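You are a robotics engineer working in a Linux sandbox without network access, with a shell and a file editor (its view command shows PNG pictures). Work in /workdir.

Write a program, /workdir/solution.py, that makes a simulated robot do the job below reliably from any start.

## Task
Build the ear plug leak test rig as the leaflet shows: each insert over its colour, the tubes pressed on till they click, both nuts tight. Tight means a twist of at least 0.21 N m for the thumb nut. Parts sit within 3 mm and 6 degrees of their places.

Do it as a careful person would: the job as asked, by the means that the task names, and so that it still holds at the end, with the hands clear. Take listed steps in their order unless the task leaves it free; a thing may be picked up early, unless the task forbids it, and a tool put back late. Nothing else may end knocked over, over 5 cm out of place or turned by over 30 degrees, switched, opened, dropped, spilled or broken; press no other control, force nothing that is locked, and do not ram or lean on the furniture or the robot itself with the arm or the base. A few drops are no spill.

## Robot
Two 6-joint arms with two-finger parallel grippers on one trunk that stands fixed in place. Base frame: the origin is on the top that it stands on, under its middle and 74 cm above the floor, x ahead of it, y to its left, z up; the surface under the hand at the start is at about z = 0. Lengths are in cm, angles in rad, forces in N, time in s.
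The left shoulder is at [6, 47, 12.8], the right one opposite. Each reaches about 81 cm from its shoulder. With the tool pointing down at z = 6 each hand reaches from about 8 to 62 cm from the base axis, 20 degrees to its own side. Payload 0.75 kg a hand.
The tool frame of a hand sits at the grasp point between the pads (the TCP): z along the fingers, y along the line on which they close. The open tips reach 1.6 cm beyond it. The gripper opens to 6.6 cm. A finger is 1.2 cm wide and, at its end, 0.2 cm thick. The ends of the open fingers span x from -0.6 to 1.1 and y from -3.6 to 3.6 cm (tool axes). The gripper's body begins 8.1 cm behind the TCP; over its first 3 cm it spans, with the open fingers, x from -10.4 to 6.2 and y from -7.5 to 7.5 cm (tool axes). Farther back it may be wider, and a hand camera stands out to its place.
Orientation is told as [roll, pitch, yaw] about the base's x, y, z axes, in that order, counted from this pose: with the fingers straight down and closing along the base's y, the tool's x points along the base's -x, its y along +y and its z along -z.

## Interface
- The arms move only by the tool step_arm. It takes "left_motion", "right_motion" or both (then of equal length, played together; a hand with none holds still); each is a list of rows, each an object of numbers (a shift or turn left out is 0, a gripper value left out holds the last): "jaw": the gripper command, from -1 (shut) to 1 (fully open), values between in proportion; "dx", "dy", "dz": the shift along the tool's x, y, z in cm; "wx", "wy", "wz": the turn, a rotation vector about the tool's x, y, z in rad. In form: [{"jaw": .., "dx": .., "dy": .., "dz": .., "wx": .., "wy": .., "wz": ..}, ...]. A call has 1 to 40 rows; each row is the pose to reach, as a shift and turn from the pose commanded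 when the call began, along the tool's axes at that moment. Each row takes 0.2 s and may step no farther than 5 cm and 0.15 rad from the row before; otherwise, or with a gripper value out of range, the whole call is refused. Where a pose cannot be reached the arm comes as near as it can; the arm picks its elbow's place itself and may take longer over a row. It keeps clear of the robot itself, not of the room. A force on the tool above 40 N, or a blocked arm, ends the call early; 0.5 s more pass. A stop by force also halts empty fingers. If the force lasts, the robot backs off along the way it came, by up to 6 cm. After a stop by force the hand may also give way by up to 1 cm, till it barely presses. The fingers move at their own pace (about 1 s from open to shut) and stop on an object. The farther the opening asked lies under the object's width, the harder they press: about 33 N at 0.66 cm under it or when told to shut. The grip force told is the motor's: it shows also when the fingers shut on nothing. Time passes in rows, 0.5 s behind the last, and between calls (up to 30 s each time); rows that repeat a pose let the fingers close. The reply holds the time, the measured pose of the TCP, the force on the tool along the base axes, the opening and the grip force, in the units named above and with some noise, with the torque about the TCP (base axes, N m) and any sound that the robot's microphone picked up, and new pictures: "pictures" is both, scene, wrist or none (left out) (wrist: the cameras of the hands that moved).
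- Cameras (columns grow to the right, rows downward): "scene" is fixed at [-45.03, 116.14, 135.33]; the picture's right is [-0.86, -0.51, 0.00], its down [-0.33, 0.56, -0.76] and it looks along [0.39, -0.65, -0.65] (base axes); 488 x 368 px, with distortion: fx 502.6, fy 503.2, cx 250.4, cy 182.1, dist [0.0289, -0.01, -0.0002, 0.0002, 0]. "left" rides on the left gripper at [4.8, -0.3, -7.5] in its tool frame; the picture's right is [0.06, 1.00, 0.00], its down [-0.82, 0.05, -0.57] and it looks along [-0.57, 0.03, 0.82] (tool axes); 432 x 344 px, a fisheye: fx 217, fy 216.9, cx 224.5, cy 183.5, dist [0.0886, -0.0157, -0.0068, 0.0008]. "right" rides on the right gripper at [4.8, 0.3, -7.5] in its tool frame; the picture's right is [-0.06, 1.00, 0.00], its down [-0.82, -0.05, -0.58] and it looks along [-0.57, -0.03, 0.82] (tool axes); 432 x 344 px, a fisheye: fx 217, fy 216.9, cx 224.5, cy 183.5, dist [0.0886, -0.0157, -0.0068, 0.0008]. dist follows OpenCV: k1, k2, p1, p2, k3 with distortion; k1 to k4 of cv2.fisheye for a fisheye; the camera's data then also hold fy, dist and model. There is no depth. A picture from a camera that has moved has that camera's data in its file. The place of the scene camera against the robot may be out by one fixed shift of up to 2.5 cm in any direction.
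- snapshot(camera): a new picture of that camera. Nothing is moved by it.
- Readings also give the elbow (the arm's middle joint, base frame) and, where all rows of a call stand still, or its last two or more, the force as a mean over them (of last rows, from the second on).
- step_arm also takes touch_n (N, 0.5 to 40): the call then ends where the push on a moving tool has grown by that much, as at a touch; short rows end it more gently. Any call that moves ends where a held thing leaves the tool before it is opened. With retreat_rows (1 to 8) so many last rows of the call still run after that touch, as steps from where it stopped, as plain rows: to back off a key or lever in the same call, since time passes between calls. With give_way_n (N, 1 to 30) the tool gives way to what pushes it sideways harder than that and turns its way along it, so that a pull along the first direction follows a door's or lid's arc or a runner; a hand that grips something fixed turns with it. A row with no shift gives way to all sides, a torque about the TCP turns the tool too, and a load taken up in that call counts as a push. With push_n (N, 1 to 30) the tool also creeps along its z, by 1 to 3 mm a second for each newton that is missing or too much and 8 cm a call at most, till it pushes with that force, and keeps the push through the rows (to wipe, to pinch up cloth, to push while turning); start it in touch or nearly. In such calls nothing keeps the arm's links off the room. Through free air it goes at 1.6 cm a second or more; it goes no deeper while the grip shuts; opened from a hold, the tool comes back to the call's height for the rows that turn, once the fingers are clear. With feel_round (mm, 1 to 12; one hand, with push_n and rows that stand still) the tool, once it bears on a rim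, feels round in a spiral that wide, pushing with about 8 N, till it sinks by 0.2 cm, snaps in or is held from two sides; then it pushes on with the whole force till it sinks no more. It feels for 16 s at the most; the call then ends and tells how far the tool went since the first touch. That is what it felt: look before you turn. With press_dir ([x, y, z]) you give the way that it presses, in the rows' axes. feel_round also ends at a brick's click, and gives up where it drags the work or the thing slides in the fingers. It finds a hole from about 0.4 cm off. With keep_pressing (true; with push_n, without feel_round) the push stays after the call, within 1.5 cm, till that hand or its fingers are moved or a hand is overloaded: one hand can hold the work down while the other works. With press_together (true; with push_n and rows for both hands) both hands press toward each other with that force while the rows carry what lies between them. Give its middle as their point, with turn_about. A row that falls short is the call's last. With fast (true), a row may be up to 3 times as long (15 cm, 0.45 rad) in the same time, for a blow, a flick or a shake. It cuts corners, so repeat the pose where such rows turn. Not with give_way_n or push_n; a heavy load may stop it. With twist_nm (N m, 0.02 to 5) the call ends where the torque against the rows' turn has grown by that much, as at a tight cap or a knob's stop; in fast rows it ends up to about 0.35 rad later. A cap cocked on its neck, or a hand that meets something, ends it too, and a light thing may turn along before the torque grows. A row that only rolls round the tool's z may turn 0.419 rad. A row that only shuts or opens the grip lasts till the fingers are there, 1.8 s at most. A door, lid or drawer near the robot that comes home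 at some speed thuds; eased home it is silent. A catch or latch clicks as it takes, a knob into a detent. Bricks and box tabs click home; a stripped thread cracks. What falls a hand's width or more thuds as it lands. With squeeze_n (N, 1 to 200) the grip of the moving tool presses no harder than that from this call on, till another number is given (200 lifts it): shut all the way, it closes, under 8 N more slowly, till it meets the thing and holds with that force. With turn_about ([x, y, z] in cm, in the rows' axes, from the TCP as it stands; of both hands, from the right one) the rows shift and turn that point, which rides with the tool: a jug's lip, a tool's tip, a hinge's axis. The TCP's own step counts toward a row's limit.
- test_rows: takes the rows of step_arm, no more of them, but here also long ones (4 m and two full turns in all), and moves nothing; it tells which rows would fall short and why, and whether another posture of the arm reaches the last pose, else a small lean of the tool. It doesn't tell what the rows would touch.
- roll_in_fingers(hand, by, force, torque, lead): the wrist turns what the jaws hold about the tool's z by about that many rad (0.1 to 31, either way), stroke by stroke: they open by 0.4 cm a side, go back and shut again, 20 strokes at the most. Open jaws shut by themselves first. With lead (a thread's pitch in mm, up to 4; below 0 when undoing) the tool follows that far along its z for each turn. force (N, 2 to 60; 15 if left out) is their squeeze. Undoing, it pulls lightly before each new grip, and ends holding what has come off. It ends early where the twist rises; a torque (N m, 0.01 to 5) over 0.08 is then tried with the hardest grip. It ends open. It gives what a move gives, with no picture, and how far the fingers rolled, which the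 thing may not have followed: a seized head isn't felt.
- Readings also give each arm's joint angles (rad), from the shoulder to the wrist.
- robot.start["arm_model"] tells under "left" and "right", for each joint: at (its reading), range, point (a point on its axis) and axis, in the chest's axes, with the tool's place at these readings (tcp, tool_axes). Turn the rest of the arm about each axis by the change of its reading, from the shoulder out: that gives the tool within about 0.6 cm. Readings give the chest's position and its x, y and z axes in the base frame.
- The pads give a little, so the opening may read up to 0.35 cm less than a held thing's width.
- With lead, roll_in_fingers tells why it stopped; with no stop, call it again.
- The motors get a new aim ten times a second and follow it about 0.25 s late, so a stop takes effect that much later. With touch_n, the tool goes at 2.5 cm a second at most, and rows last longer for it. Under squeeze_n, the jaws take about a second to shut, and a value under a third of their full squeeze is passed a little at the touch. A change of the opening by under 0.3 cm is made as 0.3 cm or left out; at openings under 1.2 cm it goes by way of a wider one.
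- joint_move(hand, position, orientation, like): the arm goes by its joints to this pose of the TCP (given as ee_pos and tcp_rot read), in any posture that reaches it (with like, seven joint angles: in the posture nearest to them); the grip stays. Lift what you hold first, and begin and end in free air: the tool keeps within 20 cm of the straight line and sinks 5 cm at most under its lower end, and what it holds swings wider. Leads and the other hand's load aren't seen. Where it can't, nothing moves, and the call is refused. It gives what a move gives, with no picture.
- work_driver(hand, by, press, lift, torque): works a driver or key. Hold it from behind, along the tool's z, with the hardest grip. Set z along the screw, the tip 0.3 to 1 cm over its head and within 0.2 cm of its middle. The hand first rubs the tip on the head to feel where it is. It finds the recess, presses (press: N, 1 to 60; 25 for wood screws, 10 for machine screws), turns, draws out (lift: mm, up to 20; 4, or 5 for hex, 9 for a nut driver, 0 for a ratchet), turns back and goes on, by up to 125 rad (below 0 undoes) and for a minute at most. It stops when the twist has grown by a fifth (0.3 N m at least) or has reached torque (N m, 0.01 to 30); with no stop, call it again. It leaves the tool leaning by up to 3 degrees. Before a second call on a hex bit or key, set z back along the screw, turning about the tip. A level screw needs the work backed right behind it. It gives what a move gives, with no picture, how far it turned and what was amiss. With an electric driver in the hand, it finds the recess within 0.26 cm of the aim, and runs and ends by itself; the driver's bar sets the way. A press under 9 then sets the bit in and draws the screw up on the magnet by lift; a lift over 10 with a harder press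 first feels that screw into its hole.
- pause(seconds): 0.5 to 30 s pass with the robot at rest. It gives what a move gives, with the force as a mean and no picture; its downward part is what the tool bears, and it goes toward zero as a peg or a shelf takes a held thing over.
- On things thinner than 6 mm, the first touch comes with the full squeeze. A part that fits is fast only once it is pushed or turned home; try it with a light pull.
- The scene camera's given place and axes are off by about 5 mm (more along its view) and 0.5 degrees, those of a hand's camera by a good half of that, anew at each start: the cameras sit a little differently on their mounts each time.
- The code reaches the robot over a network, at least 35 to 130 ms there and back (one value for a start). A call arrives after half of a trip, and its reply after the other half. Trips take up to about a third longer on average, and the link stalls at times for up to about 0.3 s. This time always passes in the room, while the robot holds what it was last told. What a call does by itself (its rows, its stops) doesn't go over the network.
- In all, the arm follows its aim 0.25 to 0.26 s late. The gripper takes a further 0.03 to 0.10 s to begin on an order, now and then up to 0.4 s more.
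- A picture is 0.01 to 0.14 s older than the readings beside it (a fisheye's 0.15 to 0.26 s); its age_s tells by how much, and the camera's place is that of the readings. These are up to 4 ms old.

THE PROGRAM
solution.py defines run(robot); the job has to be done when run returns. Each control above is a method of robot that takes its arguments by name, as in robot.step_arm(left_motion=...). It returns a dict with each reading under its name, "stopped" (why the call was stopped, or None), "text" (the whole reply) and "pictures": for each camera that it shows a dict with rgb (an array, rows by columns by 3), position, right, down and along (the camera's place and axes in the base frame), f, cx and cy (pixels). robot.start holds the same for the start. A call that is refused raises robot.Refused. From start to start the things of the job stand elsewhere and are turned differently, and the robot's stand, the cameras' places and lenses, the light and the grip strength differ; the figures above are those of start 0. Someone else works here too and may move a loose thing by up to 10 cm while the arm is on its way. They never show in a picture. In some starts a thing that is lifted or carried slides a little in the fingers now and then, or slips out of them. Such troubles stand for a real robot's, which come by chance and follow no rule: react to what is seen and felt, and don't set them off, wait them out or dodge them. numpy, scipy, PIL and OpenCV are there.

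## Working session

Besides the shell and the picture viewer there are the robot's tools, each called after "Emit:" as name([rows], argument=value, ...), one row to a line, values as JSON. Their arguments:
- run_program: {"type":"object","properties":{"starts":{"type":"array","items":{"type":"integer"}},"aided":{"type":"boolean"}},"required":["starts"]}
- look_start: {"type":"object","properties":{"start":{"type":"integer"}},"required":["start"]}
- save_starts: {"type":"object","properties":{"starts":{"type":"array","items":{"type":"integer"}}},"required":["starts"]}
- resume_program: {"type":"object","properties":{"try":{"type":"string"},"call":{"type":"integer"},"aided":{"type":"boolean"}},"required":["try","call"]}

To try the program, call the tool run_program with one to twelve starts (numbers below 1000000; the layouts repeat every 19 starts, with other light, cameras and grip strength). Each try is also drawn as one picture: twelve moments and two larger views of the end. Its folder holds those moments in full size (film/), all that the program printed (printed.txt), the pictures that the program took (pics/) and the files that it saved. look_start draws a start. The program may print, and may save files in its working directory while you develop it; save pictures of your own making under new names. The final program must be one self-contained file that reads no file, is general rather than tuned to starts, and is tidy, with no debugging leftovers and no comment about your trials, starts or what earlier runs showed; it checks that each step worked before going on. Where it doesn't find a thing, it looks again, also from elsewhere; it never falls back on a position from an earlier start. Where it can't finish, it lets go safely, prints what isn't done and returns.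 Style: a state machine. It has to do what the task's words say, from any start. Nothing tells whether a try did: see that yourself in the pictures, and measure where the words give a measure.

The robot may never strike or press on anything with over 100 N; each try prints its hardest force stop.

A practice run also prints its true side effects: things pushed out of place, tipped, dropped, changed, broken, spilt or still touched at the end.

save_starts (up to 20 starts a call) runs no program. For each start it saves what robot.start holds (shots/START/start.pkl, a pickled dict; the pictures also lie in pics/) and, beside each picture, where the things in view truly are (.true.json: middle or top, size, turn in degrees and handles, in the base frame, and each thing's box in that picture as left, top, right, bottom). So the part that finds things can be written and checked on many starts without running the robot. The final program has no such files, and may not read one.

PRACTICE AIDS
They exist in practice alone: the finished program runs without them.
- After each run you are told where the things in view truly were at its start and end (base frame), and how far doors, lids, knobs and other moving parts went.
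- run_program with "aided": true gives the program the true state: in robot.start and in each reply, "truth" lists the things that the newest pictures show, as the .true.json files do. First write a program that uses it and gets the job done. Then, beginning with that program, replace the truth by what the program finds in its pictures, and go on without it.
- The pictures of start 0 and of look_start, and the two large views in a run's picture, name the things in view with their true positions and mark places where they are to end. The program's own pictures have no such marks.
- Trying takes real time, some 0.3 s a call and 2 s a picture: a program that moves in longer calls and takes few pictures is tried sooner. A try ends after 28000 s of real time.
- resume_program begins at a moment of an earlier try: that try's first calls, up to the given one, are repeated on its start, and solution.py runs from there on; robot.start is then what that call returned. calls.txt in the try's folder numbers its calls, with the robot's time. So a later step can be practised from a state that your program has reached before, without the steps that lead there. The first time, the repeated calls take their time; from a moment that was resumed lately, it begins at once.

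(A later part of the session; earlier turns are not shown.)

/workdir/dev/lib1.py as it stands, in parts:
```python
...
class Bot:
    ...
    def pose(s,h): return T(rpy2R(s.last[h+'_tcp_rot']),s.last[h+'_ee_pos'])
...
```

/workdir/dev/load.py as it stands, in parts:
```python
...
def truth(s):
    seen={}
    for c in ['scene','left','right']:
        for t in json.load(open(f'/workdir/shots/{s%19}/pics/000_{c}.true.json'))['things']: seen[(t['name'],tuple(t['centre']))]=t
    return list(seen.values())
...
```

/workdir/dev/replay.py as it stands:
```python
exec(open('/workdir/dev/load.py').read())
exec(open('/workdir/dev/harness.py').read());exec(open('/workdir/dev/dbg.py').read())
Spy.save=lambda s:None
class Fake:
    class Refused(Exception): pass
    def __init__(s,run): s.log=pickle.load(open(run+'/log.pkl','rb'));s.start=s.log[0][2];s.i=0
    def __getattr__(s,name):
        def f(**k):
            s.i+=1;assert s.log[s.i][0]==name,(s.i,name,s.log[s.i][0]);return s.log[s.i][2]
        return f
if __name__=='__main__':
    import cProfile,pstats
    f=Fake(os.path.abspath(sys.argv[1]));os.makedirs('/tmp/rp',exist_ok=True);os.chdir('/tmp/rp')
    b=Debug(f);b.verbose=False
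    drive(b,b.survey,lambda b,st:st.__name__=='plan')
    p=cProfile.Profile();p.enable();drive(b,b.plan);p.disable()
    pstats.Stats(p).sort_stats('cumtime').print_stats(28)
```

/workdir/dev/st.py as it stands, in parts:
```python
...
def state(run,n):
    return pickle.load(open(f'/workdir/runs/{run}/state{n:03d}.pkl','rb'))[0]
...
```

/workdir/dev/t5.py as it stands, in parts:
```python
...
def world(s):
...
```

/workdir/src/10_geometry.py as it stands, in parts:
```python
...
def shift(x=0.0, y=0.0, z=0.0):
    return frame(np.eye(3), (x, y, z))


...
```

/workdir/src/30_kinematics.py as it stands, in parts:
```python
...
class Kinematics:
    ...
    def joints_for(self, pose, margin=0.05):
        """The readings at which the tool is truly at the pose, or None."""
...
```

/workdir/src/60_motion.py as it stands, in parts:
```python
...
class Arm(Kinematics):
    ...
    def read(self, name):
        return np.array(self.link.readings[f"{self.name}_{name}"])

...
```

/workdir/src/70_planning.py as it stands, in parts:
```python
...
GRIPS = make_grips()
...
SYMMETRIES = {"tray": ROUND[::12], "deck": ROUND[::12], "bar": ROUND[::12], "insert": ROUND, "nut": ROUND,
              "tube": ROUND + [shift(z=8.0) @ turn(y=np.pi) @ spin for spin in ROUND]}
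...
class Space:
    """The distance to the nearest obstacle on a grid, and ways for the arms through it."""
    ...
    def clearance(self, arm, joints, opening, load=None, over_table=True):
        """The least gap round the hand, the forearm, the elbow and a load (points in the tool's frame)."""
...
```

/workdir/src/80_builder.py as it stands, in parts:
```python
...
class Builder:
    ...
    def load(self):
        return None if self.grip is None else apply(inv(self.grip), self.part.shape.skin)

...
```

```bash
cd /workdir && cat src/80_builder.py; cat dev/harness.py dev/dbg.py dev/e4.py dev/e3.py dev/t5.py
```

```text
# ------------------------------------------------------------------------------------ the job

@dataclass
class Step:
    """One part's way into the rig."""
    kind: str
    tone: str
    seat: np.ndarray  # its pose on the base
    ledges: tuple     # the heights above that at which it may catch on a rim

    def __str__(self):
        return f"{self.tone} insert" if self.kind == "insert" else f"{self.kind} at x = {self.seat[0, 3]:.1f}"


STEPS = [Step("tray", "grey", shift(z=BASE_TOP), (0.4,))]
STEPS += [Step("deck", "grey", shift(z=5.6), (POST_TOP - 5.6, THREAD_END - 5.6))]
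STEPS += [Step("insert", colour, shift(x=x, z=5.6), (1.0,)) for colour, x in LABELS.items()]
STEPS += [Step("tube", "grey", shift(x=x, z=8.0), (0.9,)) for x in LABELS.values()]
STEPS += [Step("bar", "grey", shift(z=15.8), (POST_TOP - 15.8, THREAD_END - 15.8))]
STEPS += [Step("nut", "brass", shift(x=x, z=POST_TOP - 0.2), (0.2,)) for x in POSTS]
FEET = {kind: np.array([[-x, 0, 0], [x, 0, 0]]) for kind, x in (("tray", 7.8), ("deck", POSTS[1]), ("bar", POSTS[1]))}
PECKS = np.vstack([np.zeros((2, 3)), ring(0.07, 4), np.zeros(3), ring(0.14, 5)])[:, :2]
# Tool poses of the left arm from which its camera sees the table: position, yaw, pitch.
SURVEY = [((36, 32, 27), 0.0, -0.15), ((18, 28, 27), -0.2, -0.3), ((17, 9, 27), -0.5, -0.15), ((22, 7, 27), 0.1, 0.35),
          ((31, 9, 27), -0.3, 0.0), ((31, 13, 26), -1.5, 0.3), ((39, 17, 27), -2.2, 0.2), ((44, 20, 28), -0.7, 0.1)]
PARKING = ((30, 44, 28), 0.0, 0.0)


def mirrored(arm, position, yaw, pitch):
    return pointing_down(np.multiply(position, (1, arm.side, 1)), yaw * arm.side, pitch)


class Builder:
    """The state machine. Each state is a method that gives the next state."""

    def __init__(self, robot):
        self.link = Link(robot)
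        self.arms = [Arm(name, self.link) for name in ("left", "right")]
        self.world = World(self.arms)
        self.todo = list(STEPS)
        self.table_colour = self.space = None
        self.part = self.pick = self.drop = None  # the part at hand, and where it is taken and left
        self.spot = None                          # its place on the table, if it goes there first
        self.grip = None                          # the tool in the part's frame, while it is held

    @property
    def step(self):
        return self.todo[0]

    @property
    def arm(self):
        return self.pick.arm

    def load(self):
        return None if self.grip is None else apply(inv(self.grip), self.part.shape.skin)

    # -- moving and looking

    def travel(self, arm, goal):
        opening = arm.read("gripper_width")
        reply = arm.glide(self.space.route(arm, arm.joints, goal, opening, self.load()))
        if reply["stopped"]:
            raise Setback("stopped on the way: " + reply["stopped"])

    def park(self, arm):
        goal = arm.joints_for(mirrored(arm, *PARKING))
        if abs(arm.joints - goal).max() > 0.15:
            self.travel(arm, goal)

    def take_view(self, arm):
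        view = View(arm, arm.rest(5, picture=True))
        if self.table_colour is not None:
            view.classify(self.table_colour)
        return view

    def look(self, arm):
        """Takes a picture, measures what the hand holds and checks the table. Gives the things it showed."""
        self.view = view = self.take_view(arm)
        if self.grip is not None:
            self.measure_grip(view)
        return self.world.update(view)

    def measure_grip(self, view):
        to_camera = inv(view.arm.mount())
        held = inv(self.grip)
        centred = shift(held[0, 3], 0, held[2, 3]) @ turn(y=np.arctan2(held[0, 2], held[2, 2]))
        fitter = Fitter(view.between_fingers(), self.part.shape, self.part.tone, to_camera @ centred,
                        to_camera @ shift(z=1.0), (0.01, 0.1, 0.01, 0.3, 0.05, 0.3))
        fit = fitter.run()
        if not fit.good():
            raise Setback("the part does not show in the hand")
        self.grip = inv(view.arm.mount() @ fit.pose)
        view.loads = [(self.part.shape, fit.pose)]

    def vantage(self, arm, near):
        """Joints close to the pose from which the camera sees much of the base past the load."""
        options = []
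        for radius, lift in itertools.product((0, 5, 10, 15), (0, 4)):
            for offset in ring(radius, 8 if radius else 1):
                joints = arm.joints_for(shift(*offset + (0, 0, lift)) @ near)
                if joints is not None and self.space.clearance(arm, joints, WIDTH[self.part.kind], self.load()) >= FREE_AIR:
                    fitter = self.world.fitter(self.view, self.world.base, camera=arm.tool(joints) @ arm.mount())
                    options.append((min(len(fitter.edges(fitter.guess).points), 220) - 4 * (radius + lift), joints))
        return max(options, key=lambda option: option[0])[1] if options else None

    # -- states

    def survey(self):
        views = []
        for arm in self.arms:
            x, y, _ = arm.tool(arm.joints)[:3, 3]
            if abs(y) < 20:
                arm.glide([arm.joints_for(pointing_down((x - 2, y + 3 * arm.side, 26)))])
            arm.glide([arm.joints_for(mirrored(arm, *PARKING))], jaw=1)
        for arm in self.arms:
            for pose in SURVEY:
                arm.glide([arm.joints_for(mirrored(arm, *pose))])
                views.append(self.take_view(arm))
            arm.glide([arm.joints_for(mirrored(arm, *PARKING))])
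        self.table_colour = np.median(np.vstack([view.colour[:140][view.clear[:140]][::7] for view in views]), axis=0)
        for view in views:
            view.classify(self.table_colour)
        self.world.find_base(views)
        self.world.resight(views)
        self.world.detect(views, INVENTORY)
        for arm in self.arms:
            arm.mount_doubt = 8
        for view in views:
            view.clear = view.clear_of_fingers()
        self.world.resight(views)
        return self.plan

    def plan(self):
        step, world = self.step, self.world
        seat = world.base.pose @ step.seat
        parts = [body for body in world.bodies if (body.kind, body.tone) == (step.kind, step.tone) and body.seat is None]
        if not parts:
            raise Setback("the part is not in sight")
        plans = []
        for part in parts:
            space = Space([body for body in world.bodies if body is not part])
            picks = space.stations(self.arms, step.kind, part.pose, LIFT, GRIPS[step.kind])
            grips = GRIPS[step.kind][:1] if step.kind == "nut" else GRIPS[step.kind]
            drops = space.stations(self.arms, step.kind, seat, step.ledges[0] + 1.0, grips)
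            plans.append((space.direct(picks, drops), part, space, picks, drops))
        (cost, self.pick, self.drop), self.part, self.space, picks, drops = min(plans, key=lambda plan: plan[0][0])
        self.spot = None
        if self.pick is None:
            self.pick, self.drop, self.spot = self.space.relay(step.kind, picks, drops)
        return self.approach

    def approach(self):
        for arm in self.arms:
            if arm is not self.arm:
                self.park(arm)
        before = self.part.pose
        self.travel(self.arm, self.pick.top)
        self.arm.set_opening(FULL_OPENING, 3)
        shown = self.look(self.arm)
        if self.part not in shown or norm(untwist(inv(before) @ self.part.pose)[3:]) > 0.6:
            raise Setback("the part is not where it was")
        return self.grasp

    def grasp(self):
        arm, kind = self.arm, self.part.kind
        tool = self.pick.tool(self.part.pose)
        arm.straight(shift(z=self.pick.height) @ tool, 1.0, jaw=min(2 * (WIDTH[kind] + 1.6) / FULL_OPENING - 1, 1))
        for height in (3.0, 1.0, 0.35, 0.0):
            arm.straight(shift(z=height) @ tool, 0.5)
        arm.set_opening(0, 8)
        self.link.clicked = False
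        if abs(arm.read("gripper_width") - WIDTH[kind] + 0.15) > 0.45:
            raise Setback("the fingers did not close on the part")
        self.world.remove(self.part)
        self.grip = inv(self.part.pose @ self.pick.symmetry) @ arm.tool(arm.joints)
        aside = self.space.way_out(apply(self.part.pose, self.part.shape.skin))
        if aside.any():
            arm.straight(shift(*aside[:2], 0.4) @ tool, 0.3)
        arm.straight(shift(*aside[:2], self.pick.height) @ tool, 1.0)
        self.look(arm)
        return self.carry

    def place(self):
        return self.world.base.pose @ self.step.seat if self.spot is None else self.spot

    def goal(self):
        """The tool's pose with the part in its next place."""
        return self.place() @ self.drop.symmetry @ self.grip

    def carry(self):
        arm = self.arm
        if self.spot is None:
            joints = self.vantage(arm, arm.tool(self.drop.top))
            if joints is not None:
                self.travel(arm, joints)
                self.look(arm)
        joints = arm.joints_for(shift(z=self.drop.height) @ self.goal(), margin=0)
        self.travel(arm, self.drop.top if joints is None else joints)
        self.look(arm)
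        return self.seat

    def misses(self, offset=(0, 0)):
        """From where each foot of the held part is to stand to where it is."""
        feet = apply(inv(self.grip), FEET.get(self.part.kind, np.zeros((1, 3))))
        return apply(self.arm.tool(self.arm.joints), feet) - apply(shift(*offset) @ self.goal(), feet)

    def height(self):
        return self.misses()[:, 2].mean()

    def move_to(self, height, step=0.2, **options):
        return self.arm.straight(shift(z=height) @ self.goal(), step, **options)

    def hover(self, height, offset=(0, 0)):
        for _ in range(6):
            self.arm.nudge(shift(*offset, height) @ self.goal())
            if norm((self.misses(offset) - (0, 0, height)) * (1, 1, 0.4)).max() < 0.05:
                break

    def peck(self, ledge, attempt):
        """Comes straight down on a rim from just above it; a little to the side on later attempts."""
        offset = PECKS[attempt]
        self.hover(ledge + 0.2, offset)
        for depth in (-0.05, 0.1, 0.3):
            self.arm.nudge(shift(*offset, ledge - depth) @ self.goal(), learn=depth < 0.2)

    def tip_in(self, ledge, attempt):
        """Dips one side of a plate's holes past the step on the posts, slides up to them and levels it."""
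        side, along, place = (-1) ** attempt, (0, 0.06, -0.06)[attempt // 2 % 3], self.place()
        for roll, across, depth in ((0.035, -0.08, -0.2), (0.035, -0.08, 0.15), (0.03, 0.12, 0.25), (0, 0.05, 0.35)):
            pose = place @ shift(along, side * across, ledge - depth) @ turn(x=side * roll) @ inv(place) @ self.goal()
            self.arm.straight(pose, 0.1 if across < 0 else 0.03, learn=depth < 0)

    def feel_past(self, ledge, way):
        """Lowers the part past a rim that may catch it."""
        self.move_to(ledge + 0.6, 0.6)
        for attempt in range(len(PECKS)):
            way(ledge, attempt)
            self.look(self.arm)
            if self.misses()[:, 2].max() < ledge - 0.11:
                return
        raise Setback("the part does not go in")

    def lower(self):
        """Takes the part down to its place; a plate that tilts and jams is measured and levelled."""
        for _ in range(3):
            for height in spread(0, max(self.height(), 0.01), 1.0)[-2::-1]:
                self.move_to(max(height, 0.05), learn=height > 0)
                if self.height() > height + 0.4:
                    break
            else:
                return
            self.look(self.arm)
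            self.move_to(self.height() + 0.3)
        raise Setback("the part is blocked")

    def seat(self):
        if self.spot is None:
            for ledge, way in zip(self.step.ledges, (self.peck, self.tip_in)):
                self.feel_past(ledge, way)
        self.lower()
        return self.release

    def release(self):
        arm, goal = self.arm, self.goal()
        arm.aim = arm.joints
        arm.set_opening(min(WIDTH[self.part.kind] + 1.6, FULL_OPENING))
        self.part.pose = goal @ inv(self.grip)
        self.part.seat = inv(self.world.base.pose) @ self.part.pose if self.spot is None else None
        self.world.bodies.append(self.part)
        self.grip = None
        arm.straight(shift(z=self.drop.height) @ goal, 0.8)
        self.look(arm)
        self.space = Space(self.world.bodies)
        if self.spot is not None:
            return self.plan
        return {"tube": self.press, "nut": self.tighten}.get(self.step.kind, self.advance)

    def advance(self):
        self.todo.pop(0)
        return self.plan if self.todo else None

    def take_station(self, grips, rise):
        """Brings the better arm over the part that stands on the rig."""
        space = Space([body for body in self.world.bodies if body is not self.part])
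        stations = space.stations(self.arms, self.part.kind, self.part.pose, rise, grips).values()
        if not stations:
            raise Setback("no arm reaches the part on the rig")
        last = self.arm
        self.pick = min(stations, key=lambda station: station.cost + 0.3 * (station.arm is not last))
        if self.arm is not last:
            self.park(last)
        self.travel(self.arm, self.pick.top)

    def press(self):
        """Sets both fingertips on the tube's rim and pushes, harder and harder, till it clicks."""
        if self.link.clicked:
            return self.advance
        self.take_station(ON_RIM, 3.0)
        arm = self.arm
        self.look(arm)
        fit = self.world.fitter(self.view, self.part, 0.12, 0.015).run()
        aside = apply(self.view.camera() @ fit.pose, np.array([0, 0, 5.0])) - self.part.centre
        print(fit.count, fit.matched, fit.good(), aside, self.part.centre, (self.view.camera() @ fit.pose)[:3, 2])
        tool = shift(*aside[:2] * fit.good()) @ self.pick.tool(self.part.pose)
        arm.set_opening(2.55)
        arm.straight(shift(z=1.0) @ tool, 0.5)
        for height in (0.5, 0.3, 0.3):
            arm.nudge(shift(z=height) @ tool)
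        force = 0
        while force < 60 and not (self.link.clicked or arm.adrift):
            arm.push(tool, force, force := force + 3)
        while force > 0 and not arm.adrift:
            arm.push(tool, force, force := max(force - 6, 0))
        arm.nudge(shift(z=0.3) @ arm.tool(arm.joints))
        arm.straight(shift(z=self.pick.height) @ tool, 0.8)
        if not self.link.clicked:
            raise Setback("the tube does not click")
        self.part.seat = shift(z=-0.2) @ self.part.seat
        return self.advance

    def tighten(self):
        return None


import pickle,time,traceback,types,sys,copy
np.set_printoptions(precision=2,suppress=True,linewidth=190)
class Spy:
    def __init__(s,robot): s.robot=robot;s.start=robot.start;s.Refused=robot.Refused;s.log=[('start',{},robot.start)]
    first=0
    def n(s): return s.first+len(s.log)-1
    def __getattr__(s,name):
        def f(**k):
            r=getattr(s.robot,name)(**k);s.log.append((name,k,r));return r
        return f
    def save(s): pickle.dump(s.log,open('log.pkl','wb'))
def extra(r): return [l for l in r['text'].split('\n') if not l.startswith(('time','left_','right_','chest','left joints','right joints'))]
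def overlay(b,view,name,extra=(),k=2):
    o=cv2.resize(view.lens['rgb'][...,::-1],None,fx=k,fy=k,interpolation=cv2.INTER_CUBIC);C=inv(view.camera())
    items=[(x.shape,C@x.pose,(0,0,255)) for x in b.world.bodies]+[(s,p,(255,0,255)) for s,p in list(view.loads)+list(extra)]
    for i,(s,p,col) in enumerate(items):
        f=Fitter(view,s,'grey',p,p,np.ones(6),[(a,c) for j,(a,c,_) in enumerate(items) if j!=i])
        for u in f.edges(p).pixels: cv2.circle(o,tuple((((u+.5)*k-.5)*16).astype(int)),10,col,-1,cv2.LINE_AA,4)
    cv2.putText(o,name,(4,16),0,0.6,(0,255,255),1);cv2.imwrite(name+'.jpg',o)
_straight=Arm.straight
def straight(a,pose,step,**k):
    r=_straight(a,pose,step,**k);M=a.tool(a.joints)
    if Debug.verbose or r['stopped'] or extra(r): print('   #%d z %.2f err'%(a.link.robot.n(),pose[2,3]),((M-pose)[:3,3]*10).round(1),'F',a.read('force'),'w',a.read('gripper_width'),*extra(r))
    return r
Arm.straight=straight
_follow=Arm.follow
def follow(a,path,learn=True,**k):
    r=_follow(a,path,learn,**k)
    if len(path)==36 and not learn: print('   #%d wiggle err'%a.link.robot.n(),((a.tool(a.joints)-a.tool(path[-1]))[:3,3]*10).round(1),'F',a.read('force'),*extra(r))
    return r
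Arm.follow=follow
_nudge=Arm.nudge
def nudge(a,pose,learn=True):
    r=_nudge(a,pose,learn)
    if r['stopped'] or extra(r): print('   #%d nudge'%a.link.robot.n(),*extra(r))
    return r
Arm.nudge=nudge
_push=Arm.push
def push(a,pose,f0,f):
    r=_push(a,pose,f0,f)
    if Debug.pushes or extra(r): print('   push',f,((a.tool(a.joints)-pose)[:3,3]*10).round(1),a.read('force'),a.read('gripper_width'),*extra(r))
    return r
Arm.push=push
def register():
    m=types.ModuleType(__name__);m.__dict__.update(globals());sys.modules[__name__]=m
class Debug(Builder):
    verbose=True;pushes=True
    def __init__(s,robot):
        s.spy=Spy(robot);super().__init__(s.spy);s.t0=time.time()
    def n(s): return s.spy.n()
    def dump(s,state):
        register();keep=(s.spy,s.space,getattr(s,'view',None));s.spy=s.link.robot=s.space=None
        if keep[2] is not None: s.view=copy.copy(s.view);s.view.slopes=s.view.colour=s.view.ridges=None
        try: pickle.dump((s,state,keep[0].n()),open('state%03d.pkl'%keep[0].n(),'wb'))
        finally: s.spy,s.space,s.view=keep;s.link.robot=s.spy
    @staticmethod
    def resume(robot,path):
        register();s,state,n=pickle.load(open(path,'rb'));s.spy=s.link.robot=Spy(robot);s.spy.first=n;s.t0=time.time()
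        for a in s.arms: a.sag=a.sag*np.ones((2,1))
        s.todo=STEPS[-len(s.todo):];s.link.__dict__.setdefault('clicked',False)
        s.space=Space([x for x in s.world.bodies if x is not s.part])
        return s,getattr(s,state)
    def look(s,arm):
        g=s.grip;P=s.world.base.pose if s.world.base else None;old=list(s.world.bodies)
        try: shown=super().look(arm)
        finally: overlay(s,s.view,'v%03d'%s.n())
        d=untwist(inv(P)@s.world.base.pose)
        gd=None if g is None else untwist(g@inv(s.grip))*np.r_[[57.3]*3,[10]*3]
        print('   #%d look'%s.n(),''.join(x.kind[0] for x in shown),*(['base d %.1f %.1f %.1f'%(d[3]*10,d[4]*10,np.degrees(d[2]))] if norm(d[3:])>0.03 else []),*(['grip d',gd.round(1)] if g is not None and abs(gd).max()>0.8 else []),*(['miss',(s.misses()*[10,10,1]).round(2).tolist(),'Fz',arm.read('force')[2]] if g is not None and norm(s.misses()[0,:2])<1 else []),*['GONE '+str(x) for x in old if x not in s.world.bodies])
        return shown
def drive(b,state,stop=lambda b,st:False):
    try:
        while state:
            b.dump(state.__name__)
            if stop(b,state): break
            print('#%d t%.0f/%.0f %s %s'%(b.n(),b.link.readings['time'],time.time()-b.t0,state.__name__,b.step if b.todo else ''),flush=True)
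            st=state;state=state()
            if st.__name__=='plan': print('   ',b.arm.name,b.part.centre,'cost %.1f %.1f'%(b.pick.cost,b.drop.cost),'tilt %.0f'%np.degrees(np.arctan2(-b.pick.grip[0,2],-b.pick.grip[2,2])),'h',b.pick.height,b.drop.height,'' if b.spot is None else b.spot[:2,3])
    except Exception: print(traceback.format_exc()[-900:])
    finally: b.spy.save()
def run(robot):
    b,st=Debug.resume(robot,'/workdir/runs/028_start19/state238.pkl');Debug.verbose=False
    drive(b,st,lambda b,st:b.step.kind=='nut' and st.__name__=='plan')
def run(robot):
    import os;print(os.path.exists('/workdir/runs/011_start19/log.pkl'))
    b=Debug(robot);drive(b,b.survey,lambda b,st:b.step.kind=='tube' and st.__name__=='seat')
exec(open('/workdir/dev/load.py').read())
class L: readings=pickle.load(open('/workdir/shots/0/start.pkl','rb'))
arms=[Arm(h,L) for h in('left','right')]
def world(s):
    B=[]
    for t in truth(s):
        k={'plate':'deck'}.get(t['name'].split()[-1],t['name'].split()[-1]);P=shift(*t['centre'][:2])
        if k in('base','deck','bar','tray','insert','nut'): B.append(Body(k,'grey',P@turn(z=np.radians(t['yaw']))))
        if k=='tube': B.append(Body(k,'grey',P@turn(z=np.radians(t['yaw']+TY))@LYING_TUBE))
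        if k=='leaflet': B.append(Body(k,'grey',P@turn(z=np.radians(t['yaw']))@shift(y=-5.65)@LEANING_LEAFLET))
    if not any(b.kind=='leaflet' for b in B):
        LF=pickle.load(open('/workdir/dev/leaflets.pkl','rb'))
        if s in LF: return B+[Body('leaflet','grey',LF[s])]
        x=max(b.centre[0] for b in B if b.kind in('base','tube','nut','insert') and abs(b.centre[1])<20)
        B.append(Body('leaflet','grey',shift(max(53.1,min(60.4,x+15)),-4)@turn(z=-np.pi/2)@shift(y=-5.65)@LEANING_LEAFLET))
    return B
TY=90
SEATS=[('tray',shift(z=1.6),2.0),('deck',shift(z=5.6),14.6)]+[('insert',shift(x=x,z=5.6),2.5) for x in LABELS.values()]+[('tube',shift(x=x,z=7.8),3.5) for x in LABELS.values()]+[('bar',shift(z=15.8),4.4)]+[('nut',shift(x=x,z=18.8),1.2) for x in POSTS]
if __name__=='__main__':
  for s in map(int,sys.argv[1:]):
    B=world(s);base=[b for b in B if b.kind=='base'][0];out=[];t0=time.time()
    for kind,seat,rise in SEATS:
        c=[b for b in B if b.kind==kind and b.seat is None]
        if not c: out.append(kind+'?');continue
        b=c[0];sp=Space([x for x in B if x is not b]);res=[]
        for a in arms:
            best=None;pk=pl=False
            for cost,g in (GRIPS[kind][:1] if kind=='nut' else GRIPS[kind]):
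                p=sp.best_station(a,kind,b.pose,g,5.5);q=sp.best_station(a,kind,base.pose@seat,g,rise);pk|=bool(p);pl|=bool(q)
                if p and q and(best is None or cost+p.cost+q.cost<best[0]): best=(cost+p.cost+q.cost,p,q)
            res.append((best,pk,pl))
        ok=[r[0] for r in res if r[0]]
        if ok:
            c,p,q=min(ok,key=lambda r:r[0]);ld=apply(inv(p.grip),b.shape.skin)
            try: n=len(sp.route(p.arm,p.top,q.top,WIDTH[kind],ld))
            except Setback: n='X'
            out.append('%s:%s%.1f/%d/%s'%(kind[:3],p.arm.name[0],c,np.degrees(np.arctan2(-p.grip[0,2],-p.grip[2,2])),n))
        else: out.append('%s:[%s]'%(kind[:3].upper(),' '.join(h+'p'*r[1]+'s'*r[2] for h,r in zip('lr',res))))
        b.pose=base.pose@seat;b.seat=seat
    print(s,'%.0fs'%(time.time()-t0),' '.join(out),flush=True)
```

```bash
cd /workdir && ls runs | tail -8; ls runs/032* | head -30; cat dev/load.py dev/st.py; ls shots; cat runs/032*/printed.txt | tail -30
```

```text
025_start19
026_start19
027_start19
028_start19
029_start19
030_start19
031_start19
032_start19
calls.txt
film
film.png
log.pkl
pics
printed.txt
solution.py
state238.pkl
state266.pkl
state269.pkl
state277.pkl
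state281.pkl
state291.pkl
state294.pkl
state315.pkl
v241.jpg
v269.jpg
v277.jpg
v279.jpg
v281.jpg
v290.jpg
v294.jpg
v296.jpg
import pickle,glob,json,sys,time,os
os.environ.setdefault('OMP_NUM_THREADS','1')
import numpy as np
np.set_printoptions(precision=3,suppress=True,linewidth=190)
for _f in sorted(glob.glob('/workdir/src/[0-9]*.py')): exec(compile(open(_f).read(),_f,'exec'))
def truth(s):
    seen={}
    for c in ['scene','left','right']:
        for t in json.load(open(f'/workdir/shots/{s%19}/pics/000_{c}.true.json'))['things']: seen[(t['name'],tuple(t['centre']))]=t
    return list(seen.values())
def tile(ims,out,cols=4):
    ims=list(ims)
    while len(ims)%cols: ims.append(np.zeros_like(ims[0]))
    cv2.imwrite(out,np.vstack([np.hstack(ims[i:i+cols]) for i in range(0,len(ims),cols)]))
PAL=np.array([[60,100,140],[200,200,200],[255,0,0],[0,200,0],[0,80,255],[0,255,255],[255,255,0]],np.uint8)
exec(open('/workdir/dev/replay.py').read().split("if __name__")[0])
import types
_m=types.ModuleType('<run_path>');_m.__dict__.update(globals());sys.modules['<run_path>']=_m
_logs={}
def state(run,n):
    return pickle.load(open(f'/workdir/runs/{run}/state{n:03d}.pkl','rb'))[0]
def logof(run):
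    if run not in _logs:
        L=pickle.load(open(f'/workdir/runs/{run}/log.pkl','rb'));first=min(int(f[-7:-4]) for f in glob.glob(f'/workdir/runs/{run}/state*.pkl'));_logs[run]={first+i:x for i,x in enumerate(L)}
    return _logs[run]
def viewof(b,run,n):
    r=logof(run)[n][2];arm=[a for a in b.arms if a.name in r['pictures']][0];v=View(arm,r);v.classify(b.table_colour);return v
def draw(v,items,box=None,k=3,gamma=0.7):
    o=cv2.resize((255*(v.lens['rgb'][...,::-1]/255.)**gamma).astype(np.uint8),None,fx=k,fy=k,interpolation=cv2.INTER_CUBIC)
    for s,p in items:
        f=Fitter(v,s,'grey',p,p,np.ones(6));_,_,pr,px,nm,_=f.edges(p)
        if not len(px): continue
        off,fd=v.find_edges(px,nm,pr,2)
        for u,a,b_ in zip(px,off,fd): cv2.circle(o,tuple((((u+.5)*k-.5)*16).astype(int)),22,(0,255,255) if b_ and abs(a)<1 else (255,0,255),-1,cv2.LINE_AA,4)
    return o if box is None else o[box[1]*k:box[3]*k,box[0]*k:box[2]*k]
0
1
10
11
12
13
14
15
16
17
18
2
3
4
5
6
7
8
9
#291 t738/83 release tube at x = 0.0
   #294 look blt
#294 t745/88 press tube at x = 0.0
   #296 look blt
147 0.673469387755102 True [-0.06  0.09  0.88] [32.44 -1.03 12.  ] [-0.    0.01  1.  ]
   push 3 [-0.   1.   6.1] [-2.4  4.1 -1.7] 2.55
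   push 6 [-0.3  1.5  6. ] [-1.6  3.3 -0.2] 2.55
   push 9 [-0.3  1.6 -1. ] [-5.5 10.6 -4.7] 2.55
   push 12 [ 0.7 -0.6 -2. ] [ 5.1 -8.5 17.7] 2.55
   push 15 [ 0.4 -0.1 -1.5] [ 3.5 -7.  20.1] 2.55
   push 18 [ 0.2  1.  -1.9] [ 3.4 -7.3 22.4] 2.55
   push 21 [-0.8  2.  -2.2] [ 1.1 -0.8 19.7] 2.55
   push 24 [-0.3  1.3 -2.6] [-3.9  8.  15.1] 2.55 heard: snap
   push 18 [ 0.4  0.5 -3.1] [-2.9  6.  13.9] 2.55
   push 12 [ 0.5  0.5 -3. ] [-2.5  5.2  8.4] 2.55
   push 6 [ 1.  -1.  -2.5] [-0.7  2.8  6.3] 2.55
   push 0 [ 1.5 -2.7  0.6] [-2.6  8.1 -3.9] 2.55
#315 t781/114 advance tube at x = 0.0
#315 t781/114 plan tube at x = 5.2
Traceback (most recent call last):
  File "solution.py", line 1562, in drive
    st=state;state=state()
                   ~~~~~^^
  File "solution.py", line 1310, in plan
    self.pick, self.drop, self.spot = self.space.relay(step.kind, picks, drops)
                                      ~~~~~~~~~~~~~~~~^^^^^^^^^^^^^^^^^^^^^^^^^
  File "solution.py", line 1093, in relay
    raise Setback("no grip reaches the part" if drops else "no grip reaches its place")
<run_path>.Setback: no grip reaches the part
```

View /workdir/start0/pics/000_scene.png

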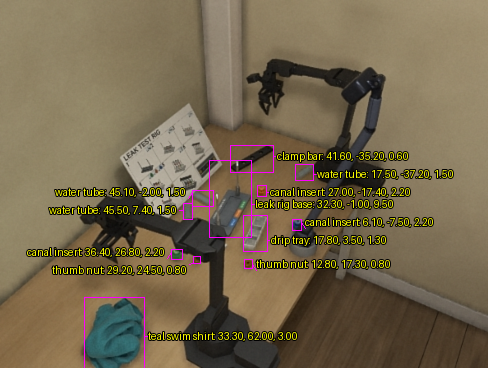

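```bash
cd /workdir && cat > dev/t6.py <<'EOF'
exec(open('/workdir/dev/st.py').read())
b=state('032_start19',315)
for x in b.world.bodies: print(x,x.centre,x.pose[:3,2] if x.kind in('tube','leaflet') else '', x.pose[:3,3] if x.kind=='leaflet' else '')
part=[x for x in b.world.bodies if x.kind=='tube' and x.seat is None][0]
sp=Space([x for x in b.world.bodies if x is not part])
for arm in b.arms:
  for cost,g in GRIPS['tube']:
    best=[]
    for sym in SYMMETRIES['tube']:
        tool=part.pose@sym@g
        if tool[2,2]>-0.45 or abs(tool[2,1])>0.1: continue
        row=[]
        for h in (0,2,5,8,12):
            j=arm.joints_for(shift(z=h)@tool)
            row.append('X' if j is None else '%.1f'%sp.clearance(arm,j,4.8,over_table=False))
        print(arm.name,'%.0f'%np.degrees(np.arctan2(-g[0,2],-g[2,2])),tool[:3,2],tool[:3,0],row)
print([t for t in truth(19) if 'leaf' in t['name']])
EOF
python dev/t6.py
```

```text
base [32.44 -1.03  4.86]  
leaflet [57.27 -3.83 13.14] [-0.94 -0.01  0.34] [52.44 -3.86  0.  ]
bar [ 41.8  -35.23   0.6 ]  
tube [45.26 -1.96  1.5 ] [-0.99  0.12  0.  ] 
nut [12.91 17.21  0.75]  
nut [29.28 24.49  0.75]  
tray [32.44 -1.03  2.9 ]  
deck [32.44 -1.03  6.1 ]  
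blue insert [31.51  4.09  7.93]  
orange insert [32.44 -1.03  7.93]  
green insert [33.37 -6.14  7.93]  
tube [31.51  4.09 11.8 ] [-0.  0.  1.] 
tube [32.44 -1.03 12.  ] [0. 0. 1.] 
left -90 [-0.  0. -1.] [ 0.99 -0.12 -0.  ] ['X', 'X', 'X', 'X', 'X']
left -90 [-0. -0. -1.] [-0.99  0.12  0.  ] ['X', 'X', 'X', 'X', 'X']
left -58 [ 0.53 -0.06 -0.85] [ 0.84 -0.1   0.53] ['-1.1', '-1.2', '-1.3', '-1.1', '0.8']
left -58 [-0.53  0.06 -0.85] [-0.84  0.1   0.53] ['X', 'X', 'X', 'X', 'X']
left -45 [ 0.7  -0.08 -0.71] [ 0.7  -0.08  0.71] ['-1.5', '-1.4', '-1.3', '-1.0', '-0.4']
left -45 [-0.7   0.08 -0.71] [-0.7   0.08  0.71] ['X', 'X', 'X', 'X', 'X']
left -33 [ 0.83 -0.1  -0.54] [ 0.54 -0.06  0.84] ['-2.5', '-1.4', '-1.4', '-1.4', '-0.3']
left -33 [-0.83  0.1  -0.54] [-0.54  0.06  0.84] ['X', 'X', 'X', 'X', 'X']
left 33 [ 0.83 -0.1  -0.54] [-0.54  0.06 -0.84] ['-1.4', '-1.4', '-1.2', '-1.2', '-1.1']
left 33 [-0.83  0.1  -0.54] [ 0.54 -0.06 -0.84] ['X', 'X', 'X', 'X', 'X']
left 45 [ 0.7  -0.08 -0.71] [-0.7   0.08 -0.71] ['-1.7', '-1.4', '-1.0', '-1.1', '-0.4']
left 45 [-0.7   0.08 -0.71] [ 0.7  -0.08 -0.71] ['X', 'X', 'X', 'X', 'X']
left 58 [ 0.53 -0.06 -0.85] [-0.84  0.1  -0.53] ['-0.9', '-0.6', '0.1', '0.1', '1.4']
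left 58 [-0.53  0.06 -0.85] [ 0.84 -0.1  -0.53] ['X', 'X', 'X', 'X', 'X']
left 90 [ 0.  0. -1.] [-0.99  0.12 -0.  ] ['X', 'X', 'X', 'X', 'X']
left 90 [-0.  0. -1.] [ 0.99 -0.12 -0.  ] ['X', 'X', 'X', 'X', 'X']
right -90 [-0.  0. -1.] [ 0.99 -0.12 -0.  ] ['X', 'X', 'X', 'X', 'X']
right -90 [-0. -0. -1.] [-0.99  0.12  0.  ] ['X', 'X', 'X', 'X', 'X']
right -58 [ 0.53 -0.06 -0.85] [ 0.84 -0.1   0.53] ['-1.1', '-1.2', '-1.3', '-1.1', '0.8']
right -58 [-0.53  0.06 -0.85] [-0.84  0.1   0.53] ['X', 'X', 'X', 'X', 'X']
right -45 [ 0.7  -0.08 -0.71] [ 0.7  -0.08  0.71] ['-1.5', '-1.4', '-1.3', '-1.0', '-0.4']
right -45 [-0.7   0.08 -0.71] [-0.7   0.08  0.71] ['X', 'X', 'X', 'X', 'X']
right -33 [ 0.83 -0.1  -0.54] [ 0.54 -0.06  0.84] ['-2.5', '-1.4', '-1.4', '-1.4', '-0.3']
right -33 [-0.83  0.1  -0.54] [-0.54  0.06  0.84] ['X', 'X', 'X', 'X', 'X']
right 33 [ 0.83 -0.1  -0.54] [-0.54  0.06 -0.84] ['-1.4', '-1.4', '-1.2', '-1.2', '-1.1']
right 33 [-0.83  0.1  -0.54] [ 0.54 -0.06 -0.84] ['X', 'X', 'X', 'X', 'X']
right 45 [ 0.7  -0.08 -0.71] [-0.7   0.08 -0.71] ['-1.7', '-1.4', '-1.0', '-1.1', '-0.4']
right 45 [-0.7   0.08 -0.71] [ 0.7  -0.08 -0.71] ['X', 'X', 'X', 'X', 'X']
right 58 [ 0.53 -0.06 -0.85] [-0.84  0.1  -0.53] ['-0.9', '-0.6', '0.1', '0.1', '1.4']
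right 58 [-0.53  0.06 -0.85] [ 0.84 -0.1  -0.53] ['X', 'X', 'X', 'X', 'X']
right 90 [ 0.  0. -1.] [-0.99  0.12 -0.  ] ['X', 'X', 'X', 'X', 'X']
right 90 [-0.  0. -1.] [ 0.99 -0.12 -0.  ] ['X', 'X', 'X', 'X', 'X']
[]
```

```bash
cd /workdir && python - <<'EOF'
exec(open('/workdir/dev/load.py').read())
LF=pickle.load(open('/workdir/dev/leaflets.pkl','rb'));print(sorted(LF))
for s in range(19):
    T=truth(s);print(s,len(T),[ (t['name'],t['centre'],t['yaw'],t['size']) for t in T if not any(k in t['name'] for k in ('base','deck','bar','tray','insert','nut','tube','plate'))])
EOF
ls runs | head -40
```

```text
[0, 1, 2, 5, 6, 8, 9, 12, 14, 16, 18]
002_start15
003_start15
004_start3
005_start3
006_start1
007_start19
007_start21
007_start24
007_start25
007_start27
007_start28
007_start31
007_start33
007_start35
007_start37
008_start19
009_start19
010_start19
011_start19
012_start19
013_start19
014_start19
015_start19
016_start19
017_start19
018_start19
019_start19
020_start19
021_start19
022_start19
023_start19
024_start19
025_start19
026_start19
027_start19
028_start19
029_start19
030_start19
031_start19
032_start19Traceback (most recent call last):
  File "<stdin>", line 4, in <module>
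KeyError: 'yaw'
```

```bash
cd /workdir && python - <<'EOF'
exec(open('/workdir/dev/load.py').read())
LF=pickle.load(open('/workdir/dev/leaflets.pkl','rb'))
for s in range(19):
    T=truth(s);print(s,len(T),LF[s][:2,3] if s in LF else '',[ (t['name'],t['centre'],t.get('yaw'),t.get('size')) for t in T if not any(k in t['name'] for k in ('base','deck','bar','tray','insert','nut','tube','plate'))])
EOF
```

```text
0 13 [51.102 -4.109] [('teal swim shirt', [33.3, 62.0, 3.0], None, None)]
1 13 [51.155 -9.02 ] [('teal swim shirt', [33.3, 57.0, 3.0], None, None)]
2 14 [43.707 -3.046] [('teal swim shirt', [28.3, 62.0, 3.0], None, None), ('leak rig leaflet', [53.1, -3.1, 13.3], -90.0, [42.0, 19.3, 26.5])]
3 14  [('teal swim shirt', [28.3, 62.0, 3.0], None, None), ('leak rig leaflet', [55.4, -4.0, 13.3], -90.0, [42.0, 19.3, 26.5])]
4 14  [('teal swim shirt', [28.3, 62.0, 3.0], None, None), ('leak rig leaflet', [54.8, -5.0, 13.3], -90.0, [42.0, 19.3, 26.5])]
5 13 [45.896 -8.276] [('teal swim shirt', [28.3, 62.0, 3.0], None, None)]
6 13 [51.04  -9.099] [('leak rig leaflet', [60.4, -9.0, 13.3], -90.0, [42.0, 19.3, 26.5])]
7 13  [('leak rig leaflet', [54.1, -5.1, 13.3], -95.0, [42.0, 19.3, 26.5])]
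8 13 [48.633 -3.861] [('teal swim shirt', [33.3, 57.0, 3.0], None, None)]
9 13 [44.42   0.587] [('teal swim shirt', [28.3, 62.0, 3.0], None, None)]
10 13  [('leak rig leaflet', [55.4, -4.0, 13.3], -90.0, [42.0, 19.3, 26.5])]
11 14  [('teal swim shirt', [28.3, 62.0, 3.0], None, None), ('leak rig leaflet', [53.8, -11.1, 13.3], -95.0, [42.0, 19.3, 26.5])]
12 13 [46.012 -3.992] [('teal swim shirt', [28.3, 62.0, 3.0], None, None)]
13 13  [('teal swim shirt', [33.3, 62.0, 3.0], None, None)]
14 13 [51.136 -9.148] [('teal swim shirt', [33.3, 57.0, 3.0], None, None)]
15 13  [('leak rig leaflet', [60.4, -4.0, 13.3], -90.0, [42.0, 19.3, 26.5])]
16 13 [44.062  2.062] [('teal swim shirt', [28.3, 62.0, 3.0], None, None)]
17 13  [('leak rig leaflet', [55.4, -4.0, 13.3], -90.0, [42.0, 19.3, 26.5])]
18 13 [51.095 -9.028] [('leak rig leaflet', [60.4, -9.0, 13.3], -90.0, [42.0, 19.3, 26.5])]
```

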